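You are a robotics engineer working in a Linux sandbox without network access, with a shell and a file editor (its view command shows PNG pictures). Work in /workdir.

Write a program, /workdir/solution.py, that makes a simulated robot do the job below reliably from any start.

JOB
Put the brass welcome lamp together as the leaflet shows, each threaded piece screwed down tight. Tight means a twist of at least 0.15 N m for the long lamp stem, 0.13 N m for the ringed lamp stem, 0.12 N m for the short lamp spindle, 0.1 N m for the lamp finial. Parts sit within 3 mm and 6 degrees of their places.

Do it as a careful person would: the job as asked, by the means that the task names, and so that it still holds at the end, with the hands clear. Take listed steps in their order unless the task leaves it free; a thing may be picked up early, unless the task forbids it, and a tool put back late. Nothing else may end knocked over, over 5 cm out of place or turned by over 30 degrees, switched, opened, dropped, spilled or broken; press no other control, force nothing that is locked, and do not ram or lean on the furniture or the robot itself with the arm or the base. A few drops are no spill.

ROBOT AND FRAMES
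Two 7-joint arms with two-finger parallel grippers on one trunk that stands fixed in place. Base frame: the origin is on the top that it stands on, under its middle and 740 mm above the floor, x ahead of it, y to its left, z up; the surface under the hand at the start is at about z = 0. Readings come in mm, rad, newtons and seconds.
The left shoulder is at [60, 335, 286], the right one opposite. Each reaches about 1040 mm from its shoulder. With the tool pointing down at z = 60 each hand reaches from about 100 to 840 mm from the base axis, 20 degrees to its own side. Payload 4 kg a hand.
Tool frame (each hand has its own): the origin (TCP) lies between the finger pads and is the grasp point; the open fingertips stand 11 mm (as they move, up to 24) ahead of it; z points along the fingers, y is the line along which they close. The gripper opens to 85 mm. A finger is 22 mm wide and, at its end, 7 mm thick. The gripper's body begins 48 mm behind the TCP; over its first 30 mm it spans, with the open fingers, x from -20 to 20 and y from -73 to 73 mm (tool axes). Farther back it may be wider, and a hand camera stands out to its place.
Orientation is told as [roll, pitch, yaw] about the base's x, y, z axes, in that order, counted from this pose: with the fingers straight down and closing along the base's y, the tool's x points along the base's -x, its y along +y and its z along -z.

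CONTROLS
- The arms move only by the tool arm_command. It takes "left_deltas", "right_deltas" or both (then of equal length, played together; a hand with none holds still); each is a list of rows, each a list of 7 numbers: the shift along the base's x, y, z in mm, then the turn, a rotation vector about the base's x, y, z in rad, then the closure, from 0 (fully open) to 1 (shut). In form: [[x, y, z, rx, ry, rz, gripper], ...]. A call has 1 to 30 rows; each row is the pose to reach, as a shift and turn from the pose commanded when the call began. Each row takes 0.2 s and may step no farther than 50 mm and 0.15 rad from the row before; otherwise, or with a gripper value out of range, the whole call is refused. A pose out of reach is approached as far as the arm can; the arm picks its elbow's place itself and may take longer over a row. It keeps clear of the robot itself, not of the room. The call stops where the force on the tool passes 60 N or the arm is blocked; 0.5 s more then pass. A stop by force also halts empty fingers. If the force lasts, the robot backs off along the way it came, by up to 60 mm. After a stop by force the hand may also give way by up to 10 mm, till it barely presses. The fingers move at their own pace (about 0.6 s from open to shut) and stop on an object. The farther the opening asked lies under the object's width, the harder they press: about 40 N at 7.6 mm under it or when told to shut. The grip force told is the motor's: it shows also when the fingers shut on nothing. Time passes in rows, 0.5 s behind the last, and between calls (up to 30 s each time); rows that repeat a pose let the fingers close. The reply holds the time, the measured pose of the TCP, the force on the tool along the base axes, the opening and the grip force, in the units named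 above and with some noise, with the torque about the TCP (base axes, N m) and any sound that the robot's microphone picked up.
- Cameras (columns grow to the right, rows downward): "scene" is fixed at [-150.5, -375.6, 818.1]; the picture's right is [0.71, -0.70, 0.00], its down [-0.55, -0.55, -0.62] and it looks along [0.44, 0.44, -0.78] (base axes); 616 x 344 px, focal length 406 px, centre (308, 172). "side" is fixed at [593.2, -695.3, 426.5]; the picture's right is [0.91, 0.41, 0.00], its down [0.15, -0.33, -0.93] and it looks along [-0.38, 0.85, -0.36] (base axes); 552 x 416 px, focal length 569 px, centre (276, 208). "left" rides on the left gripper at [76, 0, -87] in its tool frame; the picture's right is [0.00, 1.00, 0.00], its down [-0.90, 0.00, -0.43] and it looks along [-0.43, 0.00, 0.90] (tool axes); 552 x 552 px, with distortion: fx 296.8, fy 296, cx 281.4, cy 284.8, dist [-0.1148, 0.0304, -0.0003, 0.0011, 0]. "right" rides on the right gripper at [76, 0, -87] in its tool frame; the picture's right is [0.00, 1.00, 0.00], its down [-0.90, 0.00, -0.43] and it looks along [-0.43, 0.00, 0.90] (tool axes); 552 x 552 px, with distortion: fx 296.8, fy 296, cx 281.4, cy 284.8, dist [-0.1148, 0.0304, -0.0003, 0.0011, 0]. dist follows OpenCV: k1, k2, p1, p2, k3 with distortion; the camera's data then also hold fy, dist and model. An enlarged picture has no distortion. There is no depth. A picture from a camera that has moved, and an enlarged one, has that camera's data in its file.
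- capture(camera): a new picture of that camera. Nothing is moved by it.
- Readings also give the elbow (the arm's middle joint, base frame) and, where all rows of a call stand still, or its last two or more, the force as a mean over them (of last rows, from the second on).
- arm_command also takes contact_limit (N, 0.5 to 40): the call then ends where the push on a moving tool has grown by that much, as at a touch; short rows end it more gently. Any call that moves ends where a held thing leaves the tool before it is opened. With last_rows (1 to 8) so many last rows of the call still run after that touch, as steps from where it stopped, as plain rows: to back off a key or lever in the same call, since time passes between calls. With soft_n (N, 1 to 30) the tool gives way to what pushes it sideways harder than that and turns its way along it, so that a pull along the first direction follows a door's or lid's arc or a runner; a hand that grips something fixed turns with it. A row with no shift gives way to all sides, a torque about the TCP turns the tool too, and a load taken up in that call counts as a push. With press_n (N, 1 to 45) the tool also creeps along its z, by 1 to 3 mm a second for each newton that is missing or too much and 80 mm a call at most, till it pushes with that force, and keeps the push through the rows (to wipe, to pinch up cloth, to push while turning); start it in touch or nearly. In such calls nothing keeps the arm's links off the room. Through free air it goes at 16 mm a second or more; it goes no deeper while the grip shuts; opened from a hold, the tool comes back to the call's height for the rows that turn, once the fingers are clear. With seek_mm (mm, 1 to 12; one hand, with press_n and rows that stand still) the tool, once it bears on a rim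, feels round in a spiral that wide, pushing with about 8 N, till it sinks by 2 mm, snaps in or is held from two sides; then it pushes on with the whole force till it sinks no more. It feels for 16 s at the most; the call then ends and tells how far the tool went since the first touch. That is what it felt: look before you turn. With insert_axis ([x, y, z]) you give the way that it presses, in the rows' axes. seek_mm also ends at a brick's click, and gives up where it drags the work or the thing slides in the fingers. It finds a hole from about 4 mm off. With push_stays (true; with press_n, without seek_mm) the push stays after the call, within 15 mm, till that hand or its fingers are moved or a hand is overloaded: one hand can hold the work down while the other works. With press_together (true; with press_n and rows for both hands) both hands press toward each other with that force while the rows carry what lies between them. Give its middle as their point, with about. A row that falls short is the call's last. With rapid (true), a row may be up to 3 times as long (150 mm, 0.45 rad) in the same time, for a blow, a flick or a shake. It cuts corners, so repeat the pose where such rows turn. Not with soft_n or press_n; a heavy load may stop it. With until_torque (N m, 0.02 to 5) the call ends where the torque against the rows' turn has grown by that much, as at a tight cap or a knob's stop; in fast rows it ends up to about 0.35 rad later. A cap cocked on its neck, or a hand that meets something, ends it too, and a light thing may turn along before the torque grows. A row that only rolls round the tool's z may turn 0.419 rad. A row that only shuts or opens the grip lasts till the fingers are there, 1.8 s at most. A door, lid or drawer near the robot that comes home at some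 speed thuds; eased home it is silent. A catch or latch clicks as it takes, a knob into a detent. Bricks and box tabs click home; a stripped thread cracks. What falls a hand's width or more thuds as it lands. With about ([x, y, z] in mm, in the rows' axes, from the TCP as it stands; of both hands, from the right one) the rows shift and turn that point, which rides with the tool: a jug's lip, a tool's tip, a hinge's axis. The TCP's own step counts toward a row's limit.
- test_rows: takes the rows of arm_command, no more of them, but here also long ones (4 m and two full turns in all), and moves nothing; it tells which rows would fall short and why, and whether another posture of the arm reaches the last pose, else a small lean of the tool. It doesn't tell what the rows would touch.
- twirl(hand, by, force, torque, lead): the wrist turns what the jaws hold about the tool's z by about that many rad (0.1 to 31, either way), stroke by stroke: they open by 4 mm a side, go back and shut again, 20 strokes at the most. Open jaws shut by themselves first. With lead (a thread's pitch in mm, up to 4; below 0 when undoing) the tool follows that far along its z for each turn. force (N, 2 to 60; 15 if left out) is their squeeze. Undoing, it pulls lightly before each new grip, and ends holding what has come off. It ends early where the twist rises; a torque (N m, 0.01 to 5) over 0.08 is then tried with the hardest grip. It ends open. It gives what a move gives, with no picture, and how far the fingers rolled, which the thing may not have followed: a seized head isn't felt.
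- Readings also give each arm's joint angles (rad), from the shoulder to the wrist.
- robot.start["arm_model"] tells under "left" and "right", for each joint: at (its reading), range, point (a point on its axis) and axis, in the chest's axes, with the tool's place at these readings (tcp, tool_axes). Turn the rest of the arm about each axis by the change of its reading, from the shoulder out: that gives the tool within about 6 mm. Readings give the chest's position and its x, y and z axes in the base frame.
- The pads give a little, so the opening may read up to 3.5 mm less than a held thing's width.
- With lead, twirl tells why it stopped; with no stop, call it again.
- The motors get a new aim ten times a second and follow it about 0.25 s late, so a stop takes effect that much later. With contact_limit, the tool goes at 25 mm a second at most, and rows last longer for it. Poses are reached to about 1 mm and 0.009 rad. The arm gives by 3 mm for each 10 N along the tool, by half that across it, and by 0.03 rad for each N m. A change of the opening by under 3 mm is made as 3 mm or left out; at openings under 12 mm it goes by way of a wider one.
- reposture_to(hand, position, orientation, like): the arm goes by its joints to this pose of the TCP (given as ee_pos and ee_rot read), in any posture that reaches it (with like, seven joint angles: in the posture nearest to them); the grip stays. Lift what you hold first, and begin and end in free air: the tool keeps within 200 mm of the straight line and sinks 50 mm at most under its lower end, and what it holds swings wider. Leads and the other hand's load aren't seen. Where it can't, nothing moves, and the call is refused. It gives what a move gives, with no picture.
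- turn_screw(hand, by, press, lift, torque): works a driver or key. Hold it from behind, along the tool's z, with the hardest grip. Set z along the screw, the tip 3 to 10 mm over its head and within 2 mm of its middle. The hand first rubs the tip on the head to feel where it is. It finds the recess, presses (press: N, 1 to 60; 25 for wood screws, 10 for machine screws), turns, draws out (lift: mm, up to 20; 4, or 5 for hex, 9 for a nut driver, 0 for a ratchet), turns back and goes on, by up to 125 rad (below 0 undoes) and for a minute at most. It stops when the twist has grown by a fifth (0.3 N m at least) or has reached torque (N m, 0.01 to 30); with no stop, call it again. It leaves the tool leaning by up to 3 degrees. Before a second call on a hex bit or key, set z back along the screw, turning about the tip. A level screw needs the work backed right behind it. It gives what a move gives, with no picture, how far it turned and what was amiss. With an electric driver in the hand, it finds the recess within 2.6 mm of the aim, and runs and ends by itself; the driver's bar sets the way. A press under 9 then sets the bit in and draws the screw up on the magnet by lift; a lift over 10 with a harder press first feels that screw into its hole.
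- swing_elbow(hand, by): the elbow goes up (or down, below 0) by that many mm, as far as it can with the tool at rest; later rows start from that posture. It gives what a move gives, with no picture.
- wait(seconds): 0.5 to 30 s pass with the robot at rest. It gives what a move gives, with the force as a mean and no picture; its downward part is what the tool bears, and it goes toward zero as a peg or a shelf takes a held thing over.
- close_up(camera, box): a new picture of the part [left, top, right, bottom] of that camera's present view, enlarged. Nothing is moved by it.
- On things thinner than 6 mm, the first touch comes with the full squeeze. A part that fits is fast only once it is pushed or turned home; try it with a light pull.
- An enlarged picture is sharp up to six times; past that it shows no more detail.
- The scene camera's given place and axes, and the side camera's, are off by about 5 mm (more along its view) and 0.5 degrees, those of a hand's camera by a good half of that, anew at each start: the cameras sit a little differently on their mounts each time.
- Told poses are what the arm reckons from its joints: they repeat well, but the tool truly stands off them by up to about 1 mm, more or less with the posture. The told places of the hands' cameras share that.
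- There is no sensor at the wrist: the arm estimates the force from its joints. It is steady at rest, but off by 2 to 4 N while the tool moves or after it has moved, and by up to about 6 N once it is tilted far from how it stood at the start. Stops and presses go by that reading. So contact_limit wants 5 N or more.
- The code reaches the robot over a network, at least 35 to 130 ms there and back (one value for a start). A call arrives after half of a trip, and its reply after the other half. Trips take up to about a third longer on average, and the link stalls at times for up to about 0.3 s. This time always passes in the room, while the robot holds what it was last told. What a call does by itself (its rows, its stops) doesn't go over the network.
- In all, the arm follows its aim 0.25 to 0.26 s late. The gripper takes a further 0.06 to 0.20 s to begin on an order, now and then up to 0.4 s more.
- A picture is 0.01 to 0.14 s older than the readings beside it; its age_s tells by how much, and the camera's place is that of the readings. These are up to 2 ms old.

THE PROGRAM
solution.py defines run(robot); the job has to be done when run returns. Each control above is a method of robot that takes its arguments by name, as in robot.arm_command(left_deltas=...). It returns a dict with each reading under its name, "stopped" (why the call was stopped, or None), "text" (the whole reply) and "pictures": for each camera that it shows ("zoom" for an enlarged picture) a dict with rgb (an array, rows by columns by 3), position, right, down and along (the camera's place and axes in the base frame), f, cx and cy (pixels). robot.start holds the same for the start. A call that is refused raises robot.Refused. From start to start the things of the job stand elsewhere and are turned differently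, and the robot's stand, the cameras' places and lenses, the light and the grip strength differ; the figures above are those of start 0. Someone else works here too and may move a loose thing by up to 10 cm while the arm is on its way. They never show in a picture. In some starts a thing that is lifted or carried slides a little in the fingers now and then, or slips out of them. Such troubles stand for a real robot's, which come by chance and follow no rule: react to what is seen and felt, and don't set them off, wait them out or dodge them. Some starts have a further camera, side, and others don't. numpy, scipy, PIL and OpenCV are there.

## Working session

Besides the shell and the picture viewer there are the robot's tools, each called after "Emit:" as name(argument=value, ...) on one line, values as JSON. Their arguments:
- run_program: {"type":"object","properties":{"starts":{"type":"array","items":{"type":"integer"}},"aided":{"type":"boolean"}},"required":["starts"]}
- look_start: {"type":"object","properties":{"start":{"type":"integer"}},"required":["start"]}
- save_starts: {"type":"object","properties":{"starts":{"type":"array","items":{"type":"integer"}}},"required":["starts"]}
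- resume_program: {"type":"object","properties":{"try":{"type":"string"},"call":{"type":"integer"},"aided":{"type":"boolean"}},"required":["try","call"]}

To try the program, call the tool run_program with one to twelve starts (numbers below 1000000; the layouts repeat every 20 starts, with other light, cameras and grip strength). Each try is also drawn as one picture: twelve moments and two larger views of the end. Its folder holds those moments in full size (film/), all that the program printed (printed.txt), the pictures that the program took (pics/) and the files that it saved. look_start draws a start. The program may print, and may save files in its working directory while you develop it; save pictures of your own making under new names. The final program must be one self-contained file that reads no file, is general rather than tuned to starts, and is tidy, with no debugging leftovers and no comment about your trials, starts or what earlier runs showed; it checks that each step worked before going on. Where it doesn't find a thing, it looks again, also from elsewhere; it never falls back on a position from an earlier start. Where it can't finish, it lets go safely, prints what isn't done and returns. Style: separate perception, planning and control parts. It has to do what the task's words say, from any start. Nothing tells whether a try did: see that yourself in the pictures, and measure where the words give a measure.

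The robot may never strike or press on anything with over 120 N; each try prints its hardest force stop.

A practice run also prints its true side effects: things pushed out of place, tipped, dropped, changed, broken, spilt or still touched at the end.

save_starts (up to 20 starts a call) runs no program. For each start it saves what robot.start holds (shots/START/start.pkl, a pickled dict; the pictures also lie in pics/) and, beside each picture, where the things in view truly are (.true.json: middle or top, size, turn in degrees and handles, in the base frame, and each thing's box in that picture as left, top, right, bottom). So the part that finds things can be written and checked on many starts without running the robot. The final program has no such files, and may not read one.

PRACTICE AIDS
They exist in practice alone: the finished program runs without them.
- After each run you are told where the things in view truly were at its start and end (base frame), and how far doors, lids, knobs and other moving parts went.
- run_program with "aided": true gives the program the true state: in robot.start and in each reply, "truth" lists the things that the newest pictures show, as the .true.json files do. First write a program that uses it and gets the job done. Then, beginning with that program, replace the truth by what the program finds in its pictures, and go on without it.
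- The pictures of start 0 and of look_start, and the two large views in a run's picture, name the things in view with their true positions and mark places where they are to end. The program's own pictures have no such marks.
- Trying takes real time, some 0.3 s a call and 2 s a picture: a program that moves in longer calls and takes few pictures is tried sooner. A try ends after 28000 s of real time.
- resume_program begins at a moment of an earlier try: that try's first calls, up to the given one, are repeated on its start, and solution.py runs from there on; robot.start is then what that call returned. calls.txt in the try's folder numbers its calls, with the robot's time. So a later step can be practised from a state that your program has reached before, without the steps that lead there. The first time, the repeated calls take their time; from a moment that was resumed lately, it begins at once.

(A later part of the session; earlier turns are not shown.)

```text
truly, at the start (base frame, mm): lamp foot middle [269.0, -48.0, 30.0], turned 47.0 degrees; lamp drip dish middle [159.0, 153.0, 8.0], turned 134.0 degrees; wide lamp collar middle [400.0, -85.0, 6.0], turned -32.0 degrees; lamp oil bowl middle [399.0, -361.0, 12.0], turned 101.0 degrees; small lamp collar middle [457.0, 107.0, 6.0], turned -59.0 degrees; long lamp stem middle [438.0, -209.0, 40.0], turned -23.0 degrees; ringed lamp stem middle [410.0, 25.0, 40.0], turned 117.0 degrees; short lamp spindle middle [496.0, -1.0, 25.0], turned 83.0 degrees; lamp finial middle [472.0, -70.0, 24.0], turned -93.0 degrees; lamp leaflet middle [654.0, -92.0, 133.0], turned -91.0 degrees; bell push module middle [360.0, -490.0, 17.0], turned -90.0 degrees; switch module middle [270.0, -490.0, 17.0], turned -90.0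 degrees; cover frame middle [455.0, -560.0, 4.0], turned -90.0 degrees; pilot light module middle [360.0, -560.0, 16.0], turned -90.0 degrees; switch module middle [270.0, -560.0, 17.0], turned -90.0 degrees
truly, at the end (base frame, mm): lamp foot middle [269.0, -48.0, 30.0], turned 47.0 degrees; lamp drip dish middle [269.0, -47.0, 43.0], turned 109.0 degrees; wide lamp collar middle [269.0, -47.0, 116.0], turned 5.0 degrees; lamp oil bowl middle [271.0, -43.0, 181.0], turned 154.0 degrees; small lamp collar middle [270.0, -48.0, 227.0], turned -90.0 degrees; long lamp stem middle [269.0, -48.0, 91.0], turned -5.0 degrees; ringed lamp stem middle [269.0, -48.0, 162.0], turned 98.0 degrees; short lamp spindle middle [269.0, -48.0, 217.0], turned 144.0 degrees; lamp finial middle [269.0, -48.0, 256.0], turned -123.0 degrees; switch module middle [270.0, -490.0, 17.0], turned -90.0 degrees; bell push module middle [360.0, -490.0, 17.0], turned -90.0 degrees; switch module middle [270.0, -560.0, 17.0], turned -90.0 degrees; pilot light module middle [360.0, -560.0, 16.0], turned -90.0 degrees; switch module middle [270.0, -630.0, 17.0], turned -90.0 degrees
                                                                                                                                                                                                                                                                                                                                                                                                                                                                                                                                                                                                                                                                                                                                                                                                                                                                                                                                                                                                                                                                                                                                                                                                                                                                    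                                                                                                                                                                                                                                                                                                                                                                                                                                                                                                                                                                                                                                                                                                                                                                                                                                                                                                                                                                                                                                                                                                                                                                                                                                                                                        .
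END 1047.5 lamp finial elbows 334 497

start 49: the program ran to its end; ended at 1189 s after 414 calls; force stops 0; side effects: none; picture: runs/020_start49/film.png
truly, at the start (base frame, mm): lamp foot middle [322.0, 62.0, 30.0], turned -159.0 degrees; lamp drip dish middle [260.0, 357.0, 8.0], turned 53.0 degrees; wide lamp collar middle [255.0, -111.0, 6.0], turned -98.0 degrees; lamp oil bowl middle [422.0, -104.0, 12.0], turned 23.0 degrees; small lamp collar middle [469.0, 225.0, 6.0], turned -128.0 degrees; long lamp stem middle [511.0, 20.0, 40.0], turned -3.0 degrees; ringed lamp stem middle [378.0, 244.0, 40.0], turned 19.0 degrees; short lamp spindle middle [457.0, 368.0, 25.0], turned 177.0 degrees; lamp finial middle [454.0, 23.0, 24.0], turned -103.0 degrees; lamp leaflet middle [657.0, -14.0, 133.0], turned -88.0 degrees; bell push module middle [360.0, -340.0, 17.0], turned -90.0 degrees; switch module middle [270.0, -340.0, 17.0], turned -90.0 degrees
truly, at the end (base frame, mm): lamp foot middle [323.0, 63.0, 30.0], turned -160.0 degrees; lamp drip dish middle [323.0, 62.0, 43.0], turned -9.0 degrees; wide lamp collar middle [323.0, 62.0, 116.0], turned -87.0 degrees; lamp oil bowl middle [324.0, 59.0, 181.0], turned 15.0 degrees; small lamp collar middle [323.0, 63.0, 227.0], turned -160.0 degrees; long lamp stem middle [323.0, 63.0, 91.0], turned 141.0 degrees; ringed lamp stem middle [323.0, 63.0, 162.0], turned -35.0 degrees; short lamp spindle middle [323.0, 63.0, 217.0], turned 99.0 degrees; lamp finial middle [323.0, 63.0, 256.0], turned -139.0 degrees; switch module middle [270.0, -410.0, 17.0], turned -90.0 degrees; switch module middle [270.0, -340.0, 17.0], turned -90.0 degrees; pilot light module middle [360.0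, -410.0, 16.0], turned -90.0 degrees; switch module middle [270.0, -480.0, 17.0], turned -90.0 degrees; bell push module middle [360.0, -340.0, 17.0], turned -90.0 degrees; fuse holder module middle [360.0, -480.0, 18.0], turned -90.0 degrees; cover frame middle [455.0, -410.0, 4.0], turned -90.0 degrees
                                                                                                                                                                                                                                                                                                                                                                                                                                                                                                                                                                                                                                                                                                                                                                                                                                                                                                                                                                                                                                                                                                                                                                                                                                                                                                                                                                                                                                                                                                                                                                                                                                                                                                                                                                                                                                                                                                                                                                                                                                                                                                                                                                             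                                                                                                                                                                                                                                                                                                                                                                               .
END 1188.8 lamp finial elbows 556 337
```

```bash
cd /workdir && python3 dev/stats.py 020 330 | cut -c1-360; echo; grep -v "DEV identify" runs/020_start37/printed.txt | grep -n -m1 -B30 -A8 "force" | cut -c1-210
```

```text
020_start30 tilt wide lamp collar -0.17|moved wide lamp collar|Setback: the wide lamp collar is not where it was|[536] arm_command: stopped in row 3 (right hand): the held thing left the tool; the commanded pose is now the measured one|Setback: the lamp oil bowl has slipped out of the hand|slide lamp oil bowl 6.1|slide lamp finial [-0.079, 
020_start31 The lamp is put together.|.                                                                                                                                                     
020_start32 [105] arm_command: stopped in row 8 (right hand): the held thing left the tool; the commanded pose is now the measured one|Setback: the lamp drip dish has slipped out of the hand|[306] arm_command: heard: thud | stopped in row 9 (right hand): the held thing left the tool; the commanded pose is now the measured one|Setback: the w
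020_start33 moved lamp drip dish|moved long lamp stem|moved wide lamp collar|slide lamp oil bowl 5.3|[1280] twirl: stopped: it turns too hard, or the strokes slip, at about 0.23 N m|[1550] twirl: stopped: it has come off its thread and is still held|[1554] arm_command: heard: thud | stopped in row 12 (right hand): the held thing left the to
020_start34 slide small lamp collar 3.6|The lamp is put together.|.                                                                                                                                                     
020_start35 tilt wide lamp collar -0.45|moved wide lamp collar|slide lamp oil bowl 7.1|moved lamp oil bowl|[246] arm_command: stopped in row 7 (left hand): the held thing left the tool; the commanded pose is now the measured one|Setback: the long lamp stem has slipped out of the hand|tilt long lamp stem 1.05|slide long lamp stem [0.001, 0.0
020_start36 moved lamp drip dish|The lamp is put together.|.                                                                                                                                                     
020_start37 Setback: the lamp drip dish is not where it was|moved lamp drip dish|[830] twirl: stopped: it turns too hard, or the strokes slip, at about 0.25 N m|Setback: the short lamp spindle did not come to sit fast|slide short lamp spindle -3.5|moved short lamp spindle|slide short lamp spindle 2.7|Setback: the short lamp spindle does not
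020_start38 slide long lamp stem 1.6|slide small lamp collar 2.0|The lamp is put together.|.                                                                                                                                                     
020_start39 tilt ringed lamp stem 0.17|moved ringed lamp stem|moved lamp finial|The lamp is put together.|.                                                                                                                                                     
020_start43 The lamp is put together.|.                                                                                                                                                     
020_start49 tilt lamp drip dish -0.17|moved lamp drip dish|tilt long lamp stem -0.17|moved long lamp stem|The lamp is put together.|.                                                                                                                                                     
wide lamp collar
    w 16 min 48.4 med 49.6 max 50.2
    hold 15 min [-0.28 -0.24 -0.22  0.98] med [-0.01  0.17 -0.01  0.99] max [0.13 0.39 0.31 1.  ]
    depth 12 min [-0.64 -0.33 -0.46] med [ 0.17  0.09 -0.04] max [1.   0.64 0.21]
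    seat 12 min [-0.38  0.1   0.96] med [-0.25  0.4   1.  ] max [0.03 0.8  1.  ]
lamp drip dish
    w 17 min 28.8 med 29.9 max 30.1
    hold 17 min [-0.38 -0.25 -0.74  0.98] med [-0.07 -0.03 -0.04  1.  ] max [0.13 0.27 0.27 1.  ]
    depth 13 min [-0.52 -0.46 -0.23] med [0.01 0.11 0.11] max [0.6  0.5  0.32]
    seat 12 min [-0.21  0.1   0.98] med [0.05 0.2  1.  ] max [0.34 0.6  1.  ]
long lamp stem
    w 16 min 28.9 med 29.5 max 29.7
    hold 15 min [-0.23 -0.29 -0.24  0.76] med [0.   0.04 0.42 0.98] max [0.37 0.41 1.58 1.  ]
    depth 12 min [-0.26 -0.61  3.91] med [-0.04 -0.14  4.17] max [0.66 0.3  4.32]
    seat 12 min [-1.03  0.7   0.97] med [-0.45  1.1   1.  ] max [-0.22  1.5   1.  ]
    tw 12 min 18.81 med 19.02 max 19.36
ringed lamp stem
    w 13 min 25.1 med 25.9 max 26.0
    hold 13 min [-0.12 -0.28 -0.39  0.85] med [-0.04  0.08  0.    0.94] max [0.15 0.33 0.46 1.  ]
    depth 12 min [-0.55 -0.81  3.54] med [ 0.11 -0.18  3.9 ] max [0.9  0.42 7.18]
    seat 12 min [-1.    0.1   0.89] med [-0.41  0.75  0.98] max [-0.05  1.2   1.  ]
    tw 12 min 18.78 med 19.06 max 23.13
lamp oil bowl
    w 14 min 22.8 med 23.55 max 24.1
    hold 14 min [-0.27 -0.42 -0.14  0.93] med [-0.08  0.06  0.14  0.99] max [0.15 0.32 7.11 1.  ]
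    depth 13 min [-0.41 -1.05 -0.66] med [ 0.02  0.01 -0.22] max [ 0.3   0.63 -0.  ]
    seat 12 min [-0.63  0.2   0.91] med [-0.32  0.7   0.92] max [0.12 1.3  1.  ]
short lamp spindle
    w 14 min 23.1 med 23.7 max 24.1
    hold 20 min [ -0.26  -0.52 -12.44   0.75] med [-0.04  0.02 -0.23  0.98] max [0.11 0.41 4.47 1.  ]
    depth 16 min [-0.91 -0.57  5.89] med [-0.28 -0.2   6.29] max [ 0.74  0.84 10.09]
    seat 13 min [-0.34  0.1   0.96] med [-0.2  0.4  1. ] max [0.31 1.2  1.  ]
    tw 13 min 37.79 med 38.24 max 50.3
small lamp collar
    w 11 min 34.8 med 35.5 max 36.1
    hold 12 min [-0.26 -0.13 -1.02  0.97] med [-0.18  0.06 -0.2   1.  ] max [0.1  0.28 3.56 1.  ]
    depth 12 min [-0.53 -0.64 -0.89] med [-0.11  0.06  0.13] max [0.57 0.4  0.62]
    seat 11 min [-0.33  0.4   0.95] med [0.03 1.3  0.99] max [0.3 2.4 1. ]
lamp finial
    w 12 min 23.0 med 23.1 max 23.6
    hold 12 min [-0.12 -0.25 -0.24  0.8 ] med [-0.04  0.1   0.18  0.93] max [0.13 0.49 1.39 0.97]
    depth 11 min [-0.49 -0.34  4.14] med [-0.03  0.06  4.6 ] max [0.97 0.65 6.03]
    seat 15 min [-30.52   0.     0.  ] med [-0.44  0.8   0.97] max [36.22  3.4   1.  ]
    tw 15 min 37.44 med 38.03 max 78.89

94-DEV hold [-0.131 -0.524 -3.538 -0.    -0.002 -0.006] 0.99 [-1.319 -0.471 -2.482 -0.006  0.004  0.011] 1.0
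95-[1312 v79] put_down done
96-[1317 v80] spot short lamp spindle [219.83, 38.96]  z 0.05 sup 1.00/1.00
97-[1324 v81] spot short lamp spindle [220.02, 38.94]  z -0.04 sup 0.97/0.97
98-[1328 v81] pick_up right short lamp spindle roll 1.72 tilt 0.0 held [0.01, 0.0, 27.1] w 23.7 F 26.6
99-[1334 v82] spot lamp foot [116.48, 106.14]  z 3.42 sup 0.92/0.92
100-DEV hold [-0.048 -0.301 -0.106 -0.001 -0.     0.003] 0.97 [-0.165 -0.304  0.005 -0.001  0.001  0.002] 0.97
101-DEV depth short lamp spindle [-0.14  0.55  9.21] [0.0, -0.4, 0.2] True
102-[1349 v84] spot lamp foot [116.63, 106.63]  z 2.13 sup 0.81/0.81
103-DEV hold [-0.031  0.02  -0.651 -0.    -0.001 -0.002] 0.99 [ 0.058  0.014 -0.728 -0.    -0.004 -0.   ] 0.99
104-DEV depth short lamp spindle [-0.6  -0.01  9.96] [-0.6, -2.0, 2.7] True
105-[1363 v86] spot lamp foot [117.0, 105.58]  z 3.59 sup 0.90/0.90
106-DEV hold [0.11  0.159 2.669 0.002 0.001 0.004] 0.93 [-0.333  0.139  2.935  0.007  0.025 -0.036] 0.97
107-DEV depth short lamp spindle [-0.44  0.39 10.09] [0.5, -1.8, 3.5] True
108-Setback: the short lamp spindle does not go onto the stud
109-[1391 v87] swing True right lean 0.00 q [1.13, 0.55, -0.04, 1.97, 0.03, 0.61, -0.93]
110-DEV hold [-0.071 -0.253  4.472 -0.001 -0.001  0.   ] 0.91 [-0.094 -0.322  4.571 -0.009 -0.007 -0.009] 0.99
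111-[1398 v88] put_down done
112-[1402 v89] spot short lamp spindle [220.25, 39.71]  z 0.15 sup 1.00/1.00
113-[1409 v90] spot short lamp spindle [220.28, 39.83]  z 0.13 sup 0.98/0.98
114-[1413 v90] pick_up right short lamp spindle roll 2.24 tilt 0.0 held [0.03, 0.0, 27.4] w 23.7 F 26.1
115-[1417 v91] spot lamp foot [118.61, 106.58]  z 2.74 sup 0.87/0.87
116-DEV hold [-0.056 -0.295 -0.213 -0.    -0.001 -0.   ] 0.97 [-0.121 -0.291 -0.149 -0.001 -0.    -0.   ] 0.97
117-DEV depth short lamp spindle [-0.91 -0.44  9.81] [-2.7, -3.1, 2.2] True
118-Setback: the lamp foot is not where it was
119-[1436 v95] look_around strays [[47.0, 88.0]]
120-[1439 v97] look_around strays [[56.0, 140.0]]
121-[1444 v98] look_around strays [[425.0, -396.0], [364.0, -298.0], [68.0, -158.0], [112.0, 129.0]]
122-[1447 v101] look_around strays [[456.0, -361.0], [358.0, -288.0], [190.0, -329.0]]
123-DEV hold [ -0.031   0.077 -12.443   0.001  -0.     -0.002] 1.0 [ -0.974   0.068 -11.622   0.     -0.002   0.008] 1.0
124:   [1456] arm_command: stopped in row 2 (right hand): the force on the tool passed its limit at 67 N (the readings are from after the stop); the commanded pose is now the measured one
125-Setback: the right arm stopped on its way: stopped in row 2 (right hand): the force on the tool passed its limit at 67 N (the readings are from after the stop); the commanded pose is now the measured one
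126-DEV hold [-0.025  0.026 -4.999  0.     0.    -0.001] 0.75 [-3.034 -0.101 -9.729 -0.     0.216  0.017] 0.87
127-[1465 v103] put_down done
128-[1471 v103] swing True right lean 0.00 q [0.35, 0.3, 0.01, 2.42, -0.03, 0.42, 0.47]
129-Setback: the short lamp spindle is not where it was
130-[1474 v106] look_around strays [[458.0, -362.0], [359.0, -292.0], [294.0, -240.0]]
131-[1495 v112] study [294.0, -240.0, 10.0] -> missing ['short lamp spindle']
132-[1520 v118] study [458.0, -362.0, 10.0] -> missing ['short lamp spindle']
```

```bash
cd /workdir && grep -v "DEV identify" runs/020_start33/printed.txt | grep -A28 "small lamp collar DONE" | cut -c1-190; grep -c "cannot be stood" runs/020_start33/printed.txt; grep "DEV identify" runs/020_start33/printed.txt | tail -3
```

```text
[1061 v86] add small lamp collar DONE
[1066 v87] spot lamp finial [233.94, -65.53]  z 0.30 sup 1.00/1.00
[1073 v88] spot lamp finial [234.52, -65.42]  z 0.32 sup 0.98/0.98
[1076 v88] pick_up right lamp finial roll 3.20 tilt 0.0 held [-0.13, -0.07, 27.5] w 23.1 F 21.1
[1080 v89] spot lamp foot [202.15, 193.82]  z -0.31 sup 0.99/0.99
DEV hold [ 0.128 -0.189 -0.045  0.     0.002  0.006] 0.97 [ 0.321 -0.189 -0.253  0.     0.     0.001] 0.97
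DEV depth lamp finial [0.32 0.12 4.75] [-1.0, -1.4, 0.8] True
DEV twirl 6.999 None [ 0.7 -0.  31. ] [-0.004 -0.014  0.   ] 2.42 [-0.213  0.136] 35.3
DEV twirl 6.999 None [ 0.5  0.1 29.5] [0.002 0.004 0.   ] 2.43 [-0.211  0.117] 34.9
DEV twirl 6.999 None [ 0.3 -0.2 28.6] [ 0.005 -0.003  0.   ] 2.42 [-0.206  0.12 ] 35.3
DEV twirl 6.999 None [ 1.  -0.1 28.8] [-0.003  0.009  0.   ] 2.42 [-0.206  0.112] 34.9
DEV twirl 6.999 None [ 1.2  0.5 28.5] [0. 0. 0.] 2.43 [-0.204  0.119] 35.3
   [1280] twirl: stopped: it turns too hard, or the strokes slip, at about 0.23 N m
DEV twirl 2.443 it turns too hard, or the strokes slip, at about 0.23 N m [ 0.5  0.2 27.2] [0.001 0.004 0.   ] 0.36 [ 0.267 -0.155] 35.3
DEV seat [-0.166  0.177  0.15   0.016] 0.96 0.96 68
DEV seat [-0.009 -0.059  0.16   0.015] 0.87 0.87 62
DEV twirl 6.999 None [ 0.7 -0.2 29.2] [ 0.001 -0.007  0.   ] 3.85 [-0.464  0.281] 34.9
DEV twirl 6.999 None [ 0.5  0.1 30.6] [ 0.002 -0.004  0.   ] 3.86 [-0.442  0.265] 35.3
DEV twirl 6.999 None [ 0.6 -0.  32.6] [ 0.005 -0.003  0.   ] 3.86 [-0.429  0.253] 35.3
DEV twirl 6.999 None [ 0.7  0.3 33. ] [ 0.001 -0.002  0.   ] 3.87 [-0.426  0.251] 34.9
DEV twirl 6.999 None [ 0.5  0.6 35.1] [-0.004  0.     0.   ] 3.86 [-0.421  0.248] 35.3
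   [1550] twirl: stopped: it has come off its thread and is still held
DEV twirl 6.458 it has come off its thread and is still held [ 0.6 -0.2 40.5] [0.001 0.003 0.   ] 6.46 [-1.016  0.637] 23.1
   [1554] arm_command: heard: thud | stopped in row 12 (right hand): the held thing left the tool; the commanded pose is now the measured one
Setback: the lamp finial has slipped out of the hand
   [1556] arm_command: heard: thud
[1578 v92] swing True right lean 0.00 q [1.3, 0.49, -0.01, 1.16, 0.01, 1.48, -1.31]
[1578 v94] look_around strays [[349.0, 127.0]]
DEV seat [ -0.507   0.364 -30.525   0.034] 1.0 1.0 4
8
DEV identify lamp finial 0.78 0.45 0.38 0.48 176 [356.9 123.    8.4] [-0.2  -0.1   0.98]
DEV identify lamp finial 0.78 0.52 0.21 0.29 170 [359.2 120.9  18.7] [-0.5   0.64 -0.58]
DEV identify lamp finial 0.78 0.8 0.46 0.52 333 [361.  120.5   2.5] [-0.67  0.35  0.66]
```

```bash
cd /workdir && grep -h "DEV twirl" runs/020_start3[0124]/printed.txt | grep -v None | cut -c1-100 | sed -E 's/\[.*//' | head -8; grep -h -B1 -A8 "strokes slip" runs/020_start37/printed.txt | cut -c1-150 | head -22; grep -h "Setback\|stopped" runs/020_start3[025]/printed.txt | cut -c1-110; ls runs/018_start26/film | head -20
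```

```text
DEV twirl 5.061 the twist at the wrist rose to the torque asked for 
DEV twirl 0.017 the twist at the wrist rose to the torque asked for 
DEV twirl 5.079 the twist at the wrist rose to the torque asked for 
DEV twirl 0.017 the twist at the wrist rose to the torque asked for 
DEV twirl 2.88 the twist at the wrist rose to the torque asked for 
DEV twirl 0.367 the twist at the wrist rose to the torque asked for 
DEV twirl 0.367 the twist at the wrist rose to the torque asked for 
DEV twirl 0.017 the twist at the wrist rose to the torque asked for 
DEV twirl 6.999 None [-0.8 -0.2 29.3] [ 0.004 -0.008  0.   ] 2.42 [-0.353  0.164] 35.6
   [830] twirl: stopped: it turns too hard, or the strokes slip, at about 0.25 N m
DEV twirl 2.915 it turns too hard, or the strokes slip, at about 0.25 N m [-0.5 -0.1 29.6] [ 0.001 -0.     0.   ] 3.15 [-0.525  0.243] 36.0
DEV seat [-0.643 -0.036 -0.207  0.003] 1.0 1.0 50
DEV seat [-0.049  0.147 -0.272  0.003] 1.0 1.0 52
DEV twirl 6.999 None [ 0.4 -0.6 27.2] [-0.006 -0.004  0.   ] 3.85 [-0.682  0.335] 36.4
DEV twirl 6.999 None [ 0.3 -0.3 28.2] [-0.005  0.003  0.   ] 3.85 [-0.668  0.319] 35.6
DEV twirl 6.999 None [ 0.  -0.  28.7] [-0.005  0.002  0.   ] 3.85 [-0.641  0.304] 36.8
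DEV twirl 6.999 None [ 0.6 -0.4 29.1] [-0.002 -0.     0.   ] 3.86 [-0.654  0.311] 36.0
DEV twirl 6.999 None [-0.1  0.1 30.5] [0.007 0.002 0.   ] 3.84 [-0.695  0.328] 36.0
DEV twirl 6.999 None [ 0.5 -0.4 31.8] [-0.005 -0.001  0.   ] 3.86 [-0.728  0.353] 36.4
Setback: the wide lamp collar is not where it was
   [536] arm_command: stopped in row 3 (right hand): the held thing left the tool; the commanded pose is now t
Setback: the lamp oil bowl has slipped out of the hand
   [105] arm_command: stopped in row 8 (right hand): the held thing left the tool; the commanded pose is now t
Setback: the lamp drip dish has slipped out of the hand
   [306] arm_command: heard: thud | stopped in row 9 (right hand): the held thing left the tool; the commanded
Setback: the wide lamp collar has slipped out of the hand
   [246] arm_command: stopped in row 7 (left hand): the held thing left the tool; the commanded pose is now th
Setback: the long lamp stem has slipped out of the hand
   [716] arm_command: stopped in row 7 (left hand): the held thing left the tool; the commanded pose is now th
Setback: the lamp oil bowl has slipped out of the hand
00_0s.png
01_31s.png
02_55s.png
03_83s.png
04_115s.png
05_155s.png
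06_214s.png
07_278s.png
08_385s.png
09_479s.png
10_591s.png
11_727s.png
```

View /workdir/runs/018_start26/film.png

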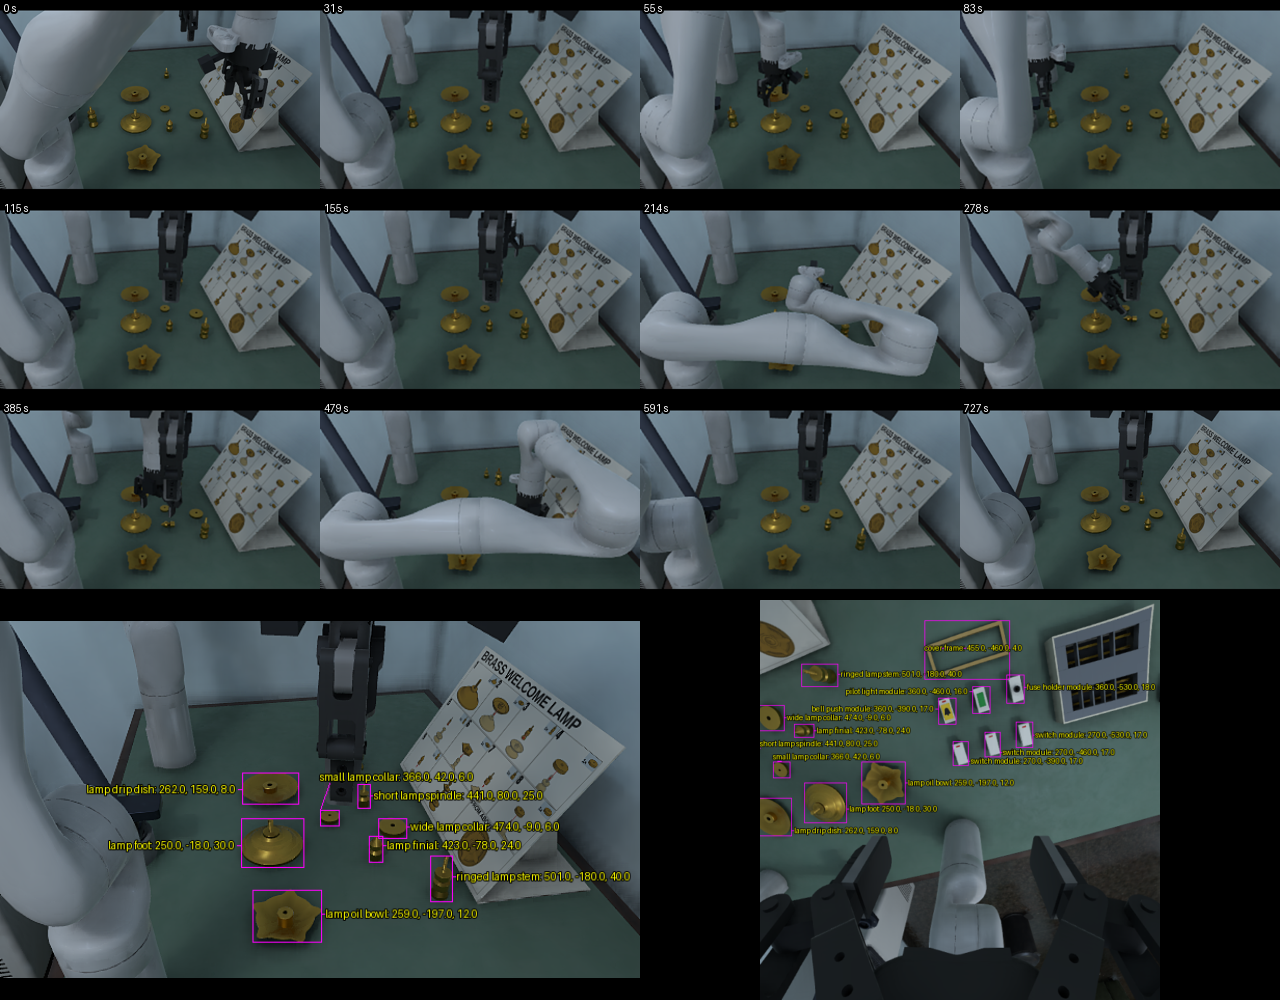

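```bash
cd /workdir; wc -l src/*.py; cat src/h_job.py
```

```text
  222 src/a_head.py
  248 src/b_see.py
  206 src/c_scene.py
  289 src/d_plan.py
  201 src/f_arm.py
  226 src/g_bench.py
  323 src/h_job.py
 1715 total


# --------------------------------------------------------------------------------------------------
# Control: the job
# --------------------------------------------------------------------------------------------------

ATTEMPTS = 10               # for each step
SEAT_SLACK = (2.0, 0.07)    # how far a piece may stand above its seat, and lean
TWIST_MARGINS = (0.15,) * 9 + (0.12, 0.1, 0.08, 0.06, 0.06, 0.06)      # N m; less once the fingers keep slipping


class Job(Bench):
    """The handling of the pieces, and the steps that put the lamp together."""

    def __init__(self, robot):
        super().__init__(robot)
        self.refusal = robot.Refused
        self.finished = [FOOT]

    # ---- loose pieces

    def check_hold(self, arm):
        """Measures anew how the piece sits in the hand. Tells whether it is seen there."""
        held, fit = find_hold(arm.look_closely([arm.load], 10.0, past_load=False), arm.held)
        if fit.good:
            arm.held = held
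        return fit.good

    def pick_up(self, piece, grasps):
        """Takes a piece with the first of the grasps that the arm can get to. Tells whether there is one."""
        if not grasps:
            return False
        arm = self.ready_arm(grasps[0].side)
        arm.set_opening(FULL_OPENING)
        body = self.things[piece].top
        for grasp in grasps[:8]:
            if self.travel(arm, [grasp.viewpoint(body)]) is not None and arm.can_follow([arm.aim, grasp.pose(body)]):
                break
        else:
            return False
        self.spot(arm, piece)
        body = self.things[piece].top
        arm.set_opening(piece.grip_width + FINGER_PLAY)
        arm.move(grasp.viewpoint(body))
        try:
            if arm.feel_to(grasp.pose(body), 8.0):
                raise self.lose(piece, "or something near it is in the fingers' way")
            self.spot(arm, piece, 3.0)
            arm.settle(grasp.pose(self.things[piece].top), 0.45)
            if not arm.grip(self.things[piece].top):
                raise self.lose(piece, "was not gripped")
        except Trouble:
            arm.set_opening(piece.grip_width + FINGER_PLAY)
            arm.move(grasp.viewpoint(body))
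            raise
        del self.things[piece]
        arm.move(arm.aim.shifted(25 * UP))
        return True

    def free_places(self, side, piece, tilt, near, suits):
        """Some places near a point, each with a roll, where a hand so tilted can stand the piece."""
        room = self.room(piece)
        bodies = (Body(piece, Pose(place)) for place in places_near(near)
                  if room.clearance(place[None]) > piece.radius + 25 and suits(place))
        return list(islice(((body.origin, roll_and_lean(side, grasp.pose(body))[0]) for body in bodies
                            for grasp in ranked_grasps(room, side, body, [min(tilt, MOST_LEAN)], 12.0, 1.3)[:1]), 0, 60, 3))

    def put_down(self, arm, places):
        """Stands the held piece on the table, at the first of the places that the arm can get to."""
        piece = arm.held.piece
        index = self.travel(arm, (carrying_pose(arm.side, arm.held, place + 50 * UP, roll) for place, roll in places))
        if index is None:
            raise Trouble(f"there is nowhere to put the {piece.name}")
        place, roll = places[index]
        if self.check_hold(arm):
            arm.move(carrying_pose(arm.side, arm.held, place + 15 * UP, roll))
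        arm.lower_load(-15.0, 2.0, 8.0)
        self.found(Thing((piece,), arm.load.pose).standing(arm.load.origin))
        arm.let_go()

    def free_hand(self):
        """Leaves the working hand open and empty."""
        arm = self.active
        if arm and arm.held:
            self.search()
            piece, tilt = arm.held.piece, math.asin(arm.held.pose.axes[0, 2])
            self.put_down(arm, [place for suits in (self.handy_places(piece, 15.0), lambda _: True)
                                for place in self.free_places(arm.side, piece, tilt, arm.load.origin, suits)])
        elif arm and arm.closure:
            arm.set_opening(arm.opening + FINGER_PLAY)

    # ---- bringing the pieces within reach

    def builders(self):
        """The sides whose hands can put the lamp together where it stands, the handier one first."""
        bare = Room(self.heights, [])
        ease = {side: building_room(bare, side, self.lamp.place) for side in SIDES}
        return sorted((side for side in SIDES if ease[side] >= 0), reverse=True,
                      key=lambda side: (self.arms[side].calibrated, self.arms[side] is self.active, ease[side]))

    def handy_places(self, piece, least):
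        """A test of whether a hand has that much room for the piece at a place, when its turn has come."""
        if piece is FOOT:
            bare = Room(self.heights, [])
            return lambda place: max(building_room(bare, side, place) for side in SIDES) >= least
        turn_of = PIECES.index(piece)
        later = [thing for thing in self.known if PIECES.index(thing.pieces[0]) > turn_of]
        room, sides = Room(self.heights, later + [Thing(PIECES[:turn_of], self.lamp.pose)]), self.builders()
        return lambda place: (gap(place, self.lamp.place) > DISH.radius + piece.radius + least and any(
            ranked_grasps(room, side, Body(piece, Pose(place)), least=least) for side in sides))

    def relocate(self, piece, suits):
        """Stands a piece at the nearest free place that suits. Tells whether a hand could."""
        room, thing = self.room(piece), self.things[piece]
        sides = sorted(SIDES, key=lambda side: not self.arms[side].calibrated)
        tilts = sorted(TILTS, key=lambda tilt: abs(tilt - 0.7 * thing.pose.lean))
        for least, tilt, side, lying in product((8.0, 0.0), tilts, sides, thing.readings()):
            grasps = ranked_grasps(room, side, lying.top, [tilt], least)
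            places = grasps and self.free_places(side, piece, tilt, thing.place, suits)
            if places:
                self.things[piece] = lying
                if self.pick_up(piece, grasps):
                    self.put_down(self.active, places)
                    return True
        return False

    def make_room(self):
        """Stands up the pieces that have fallen, and moves those that are out of reach or too near the lamp."""
        if not self.builders() and len(self.lamp.pieces) == 1:
            self.relocate(FOOT, self.handy_places(FOOT, 15.0))
        if not self.builders():
            raise Trouble("neither hand can work where the lamp stands")
        for piece in PIECES[len(self.lamp.pieces):]:
            thing = self.things.get(piece)
            if piece not in self.missing and not (thing.upright and self.handy_places(piece, 6.0)(thing.place)):
                self.relocate(piece, self.handy_places(piece, 15.0))

    def fetch(self, piece):
        """Takes the piece up with a hand that can put it on the lamp."""
        thing = self.things[piece]
        if not thing.upright:
            raise self.lose(piece, "cannot be stood up")
        for side in self.builders():
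            if self.pick_up(piece, ranked_grasps(self.room(piece), side, thing.top)):
                return self.active
        handy = self.handy_places(piece, 15.0)
        self.relocate(piece, lambda place: gap(place, thing.place) > 60 and handy(place))
        raise Trouble(f"the {piece.name} was out of reach")

    # ---- work on the lamp

    def stack(self, body):
        """Notes that the piece is on the lamp. Only the bowl's spouts tell a turn about its axis."""
        axes = body.pose.axes if body.piece is BOWL else self.lamp.pose.axes
        self.things[FOOT] = Thing(self.lamp.pieces + (body.piece,), Pose(self.lamp.place, axes)).standing(self.lamp.place)
        self.things.pop(body.piece, None)
        self.missing.discard(body.piece)

    def unstack(self):
        self.things[FOOT] = Thing(self.lamp.pieces[:-1], self.lamp.pose)

    def take_aim(self, arm, attempt):
        """Stops beside the lamp's stud to measure where it stands and how the piece sits in the hand."""
        height = self.lamp.height + 30 + arm.held.origin[2]
        rolls = sorted(ROLLS, key=lambda roll: abs(roll - math.pi - 0.8 * attempt * (-1) ** attempt))
        near = math.copysign(1, tool_pose(arm.side, self.lamp.place, rolls[0]).axes[:, 1] @ (self.lamp.place - arm.aim.origin))
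        offsets = [(45, 95 * near, height), (45, -95 * near, height), (76, 0, height), (35, 0, height)]
        room, points = self.room(), hand_points(arm.opening, arm.held)
        stations = (pose for some in (rolls[:5], rolls[5:]) for pose in viewpoints(room, arm.side, self.lamp.place, offsets, some, points))
        if self.travel(arm, stations) is None:
            raise Trouble("the lamp is out of reach")
        self.spot(arm, FOOT)
        if not self.check_hold(arm) or arm.held.pose.lean > 0.04 or arm.held.waist[2] > PAD_MIDDLE + 9:
            raise Trouble(f"the {arm.held.piece.name} has shifted in the hand")

    def put_on(self, arm):
        """Lowers the held piece onto the lamp's stud, as far as it goes without turning."""
        piece, tip = arm.held.piece, self.lamp.height
        seat = seat_height(piece)
        highest = tip - 1.5 if piece.lead else seat + 1.5
        for attempt in range(3):
            self.take_aim(arm, attempt)
            roll = roll_and_lean(arm.side, Pose(self.lamp.place, arm.aim.axes))[0]
            above, near, close = (carrying_pose(arm.side, arm.held, at_height(self.lamp.place, z), roll)
                                  for z in (arm.load.origin[2], tip + 10, tip + 2.5))
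            arm.follow([arm.aim, above], [above, near])
            arm.settle(close)
            borne = arm.lower_load(seat - 6, highest, 10.0)
            print("DEV depth", piece.name, np.round(arm.load.origin - at_height(self.lamp.place, seat), 2), arm.read("contact_force"), borne)
            if borne and seat - 2 < arm.load.origin[2] < highest:
                return self.stack(arm.load)
            arm.move(arm.aim.shifted((tip + 30 - arm.load.origin[2]) * UP))
        raise Trouble(f"the {piece.name} does not go onto the stud")

    def twirl_top(self, arm, angle, margin):
        """Turns the lamp's top piece and centres the open hand on it again. Tells what twirl does."""
        piece = self.lamp.pieces[-1]
        rolled, stopped = arm.twirl(angle, piece.lead, piece.twist + margin)
        print("DEV twirl", rolled, stopped or None, np.round(arm.pose.origin - self.lamp.top.origin, 1), np.round(roll_and_lean(arm.side, arm.pose)[1], 3), round(arm.roll, 2), arm.joints[[2, 4]], arm.opening)
        if arm.opening > piece.grip_width + 2:
            centred = tool_pose(arm.side, at_height(self.lamp.place, arm.aim.origin[2]))
            arm.follow(sweep(arm.side, arm.aim, centred, arm.roll))
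        return rolled, stopped

    def tighten(self, arm):
        """Screws the top piece down. Tells whether it then bears the torque anew without turning on."""
        stopped = ""
        for margin in TWIST_MARGINS:
            rolled, stopped = self.twirl_top(arm, 2.0 if stopped else 7.0, margin)
            if "torque" in stopped and rolled < 0.1:
                return True
            if stopped and "twist" not in stopped:
                break
        return False

    def inspect(self, arm):
        """Looks at the lamp from the side. Tells how far its top piece stands above its seat, and leans."""
        piece, height = self.lamp.pieces[-1], max(self.lamp.height + 42, 105)
        arm.rise(height)
        arm.set_opening(FULL_OPENING)
        stations = list(viewpoints(self.room(), arm.side, self.lamp.place, [(-95, 0, height), (-60, 0, height)],
                                   sorted(ROLLS, key=lambda roll: abs(roll - arm.roll)), hand_points(FULL_OPENING)))
        views = []
        while len(views) < 3 and self.travel(arm, stations) is not None:
            views.append(arm.look_closely(self.lamp.bodies))
            lamp, rise, lean, fit = find_seating(views[-1], self.lamp)
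            print("DEV seat", np.round([*(lamp.place - self.lamp.place)[:2], rise, lean], 3), round(fit.support, 2), round(fit.agreement, 2), fit.points)
            if fit.good:
                self.found(lamp)
                return rise, lean
            stations = [pose for pose in stations if np.linalg.norm(turn_between(pose, arm.aim)) > 0.9]
        if not views or min(brass_share(view, Thing(self.lamp.pieces[:-1], self.lamp.pose)) for view in views) < 0.85:
            raise self.lose(FOOT, "is not where it was")
        self.unstack()
        self.things[piece] = Thing((piece,), self.lamp.pose)
        raise self.lose(piece, "is not on the lamp")

    def reach_for_top(self):
        """Brings an open hand round the lamp's top piece. Tells the arm and the piece's body."""
        if not self.builders():
            raise Trouble("neither hand can work where the lamp stands")
        arm = self.ready_arm(self.builders()[0])
        rise, _ = self.inspect(arm)
        top = Body(self.lamp.top.piece, self.lamp.top.pose.shifted(rise * UP))
        grasp = Grasp(arm.side, tool_pose(arm.side, top.origin).axes, 0.0)
        arm.set_opening(top.piece.grip_width + FINGER_PLAY)
        if self.travel(arm, [grasp.viewpoint(top)]) is None or arm.feel_to(grasp.pose(top), 8.0):
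            raise Trouble(f"the {top.piece.name} cannot be reached on the lamp")
        return arm, top

    def take_off(self):
        """Takes the top piece off the lamp again."""
        arm, top = self.reach_for_top()
        in_hand = arm.pose.inverse() @ top.pose
        for _ in range(10 if top.piece.lead else 0):
            if self.twirl_top(arm, -7.0, 0.4)[1]:
                break
        if not arm.grip(Body(top.piece, arm.pose @ in_hand)):
            raise Trouble(f"the {top.piece.name} was not gripped")
        self.unstack()
        if arm.feel_to(arm.aim.shifted(45 * UP), 8.0):
            self.stack(arm.load)
            arm.let_go()
            raise Trouble(f"the {top.piece.name} does not come off the lamp")

    # ---- the course of the job

    def add(self, piece):
        """One step of the leaflet, from whatever state an earlier attempt has left."""
        self.free_hand()
        self.search()
        for key in self.missing & {FOOT, piece}:
            raise Trouble(f"the {key.name} is not found")
        if piece in self.lamp.pieces:
            arm, _ = self.reach_for_top()
        else:
            self.make_room()
            arm = self.fetch(piece)
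            self.put_on(arm)
        tight = not piece.lead or self.tighten(arm)
        arm.release(piece)
        rise, lean = self.inspect(arm)
        if not tight or rise > SEAT_SLACK[0] or lean > SEAT_SLACK[1]:
            self.take_off()
            raise Trouble(f"the {piece.name} did not come to sit fast")
        self.finished.append(piece)

    def note_fall(self, body):
        """A piece has fallen from where the body is. It may be on the stud, or have hit the things near it."""
        self.things[body.piece] = Thing((body.piece,), body.pose).standing()
        self.missing |= {key for key, thing in self.things.items() if gap(thing.place, body.origin) < 150}
        if PIECES.index(body.piece) == len(self.lamp.pieces) and gap(body.origin, self.lamp.place) < 12:
            self.stack(body)

    def withdraw(self):
        self.free_hand()
        self.park()

    def persist(self, step, *arguments):
        """Tries a step until it works. Tells whether it did."""
        for _ in range(ATTEMPTS):
            try:
                step(*arguments)
                return True
            except (Trouble, self.refusal) as trouble:
                print(f"Setback: {trouble}")
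                if isinstance(trouble, Drop):
                    self.note_fall(trouble.load)
        return False

    def build(self):
        """Does as much of the job as it can, and tells the pieces that are not done."""
        if self.persist(self.get_ready) and self.persist(self.search, True):
            for piece in PIECES[1:]:
                if not self.persist(self.add, piece):
                    break
        self.persist(self.withdraw)
        return [piece for piece in PIECES if piece not in self.finished]


def run(robot):
    undone = Job(robot).build()
    print("Not done: " + ", ".join(piece.name for piece in undone) if undone else "The lamp is put together.")
```

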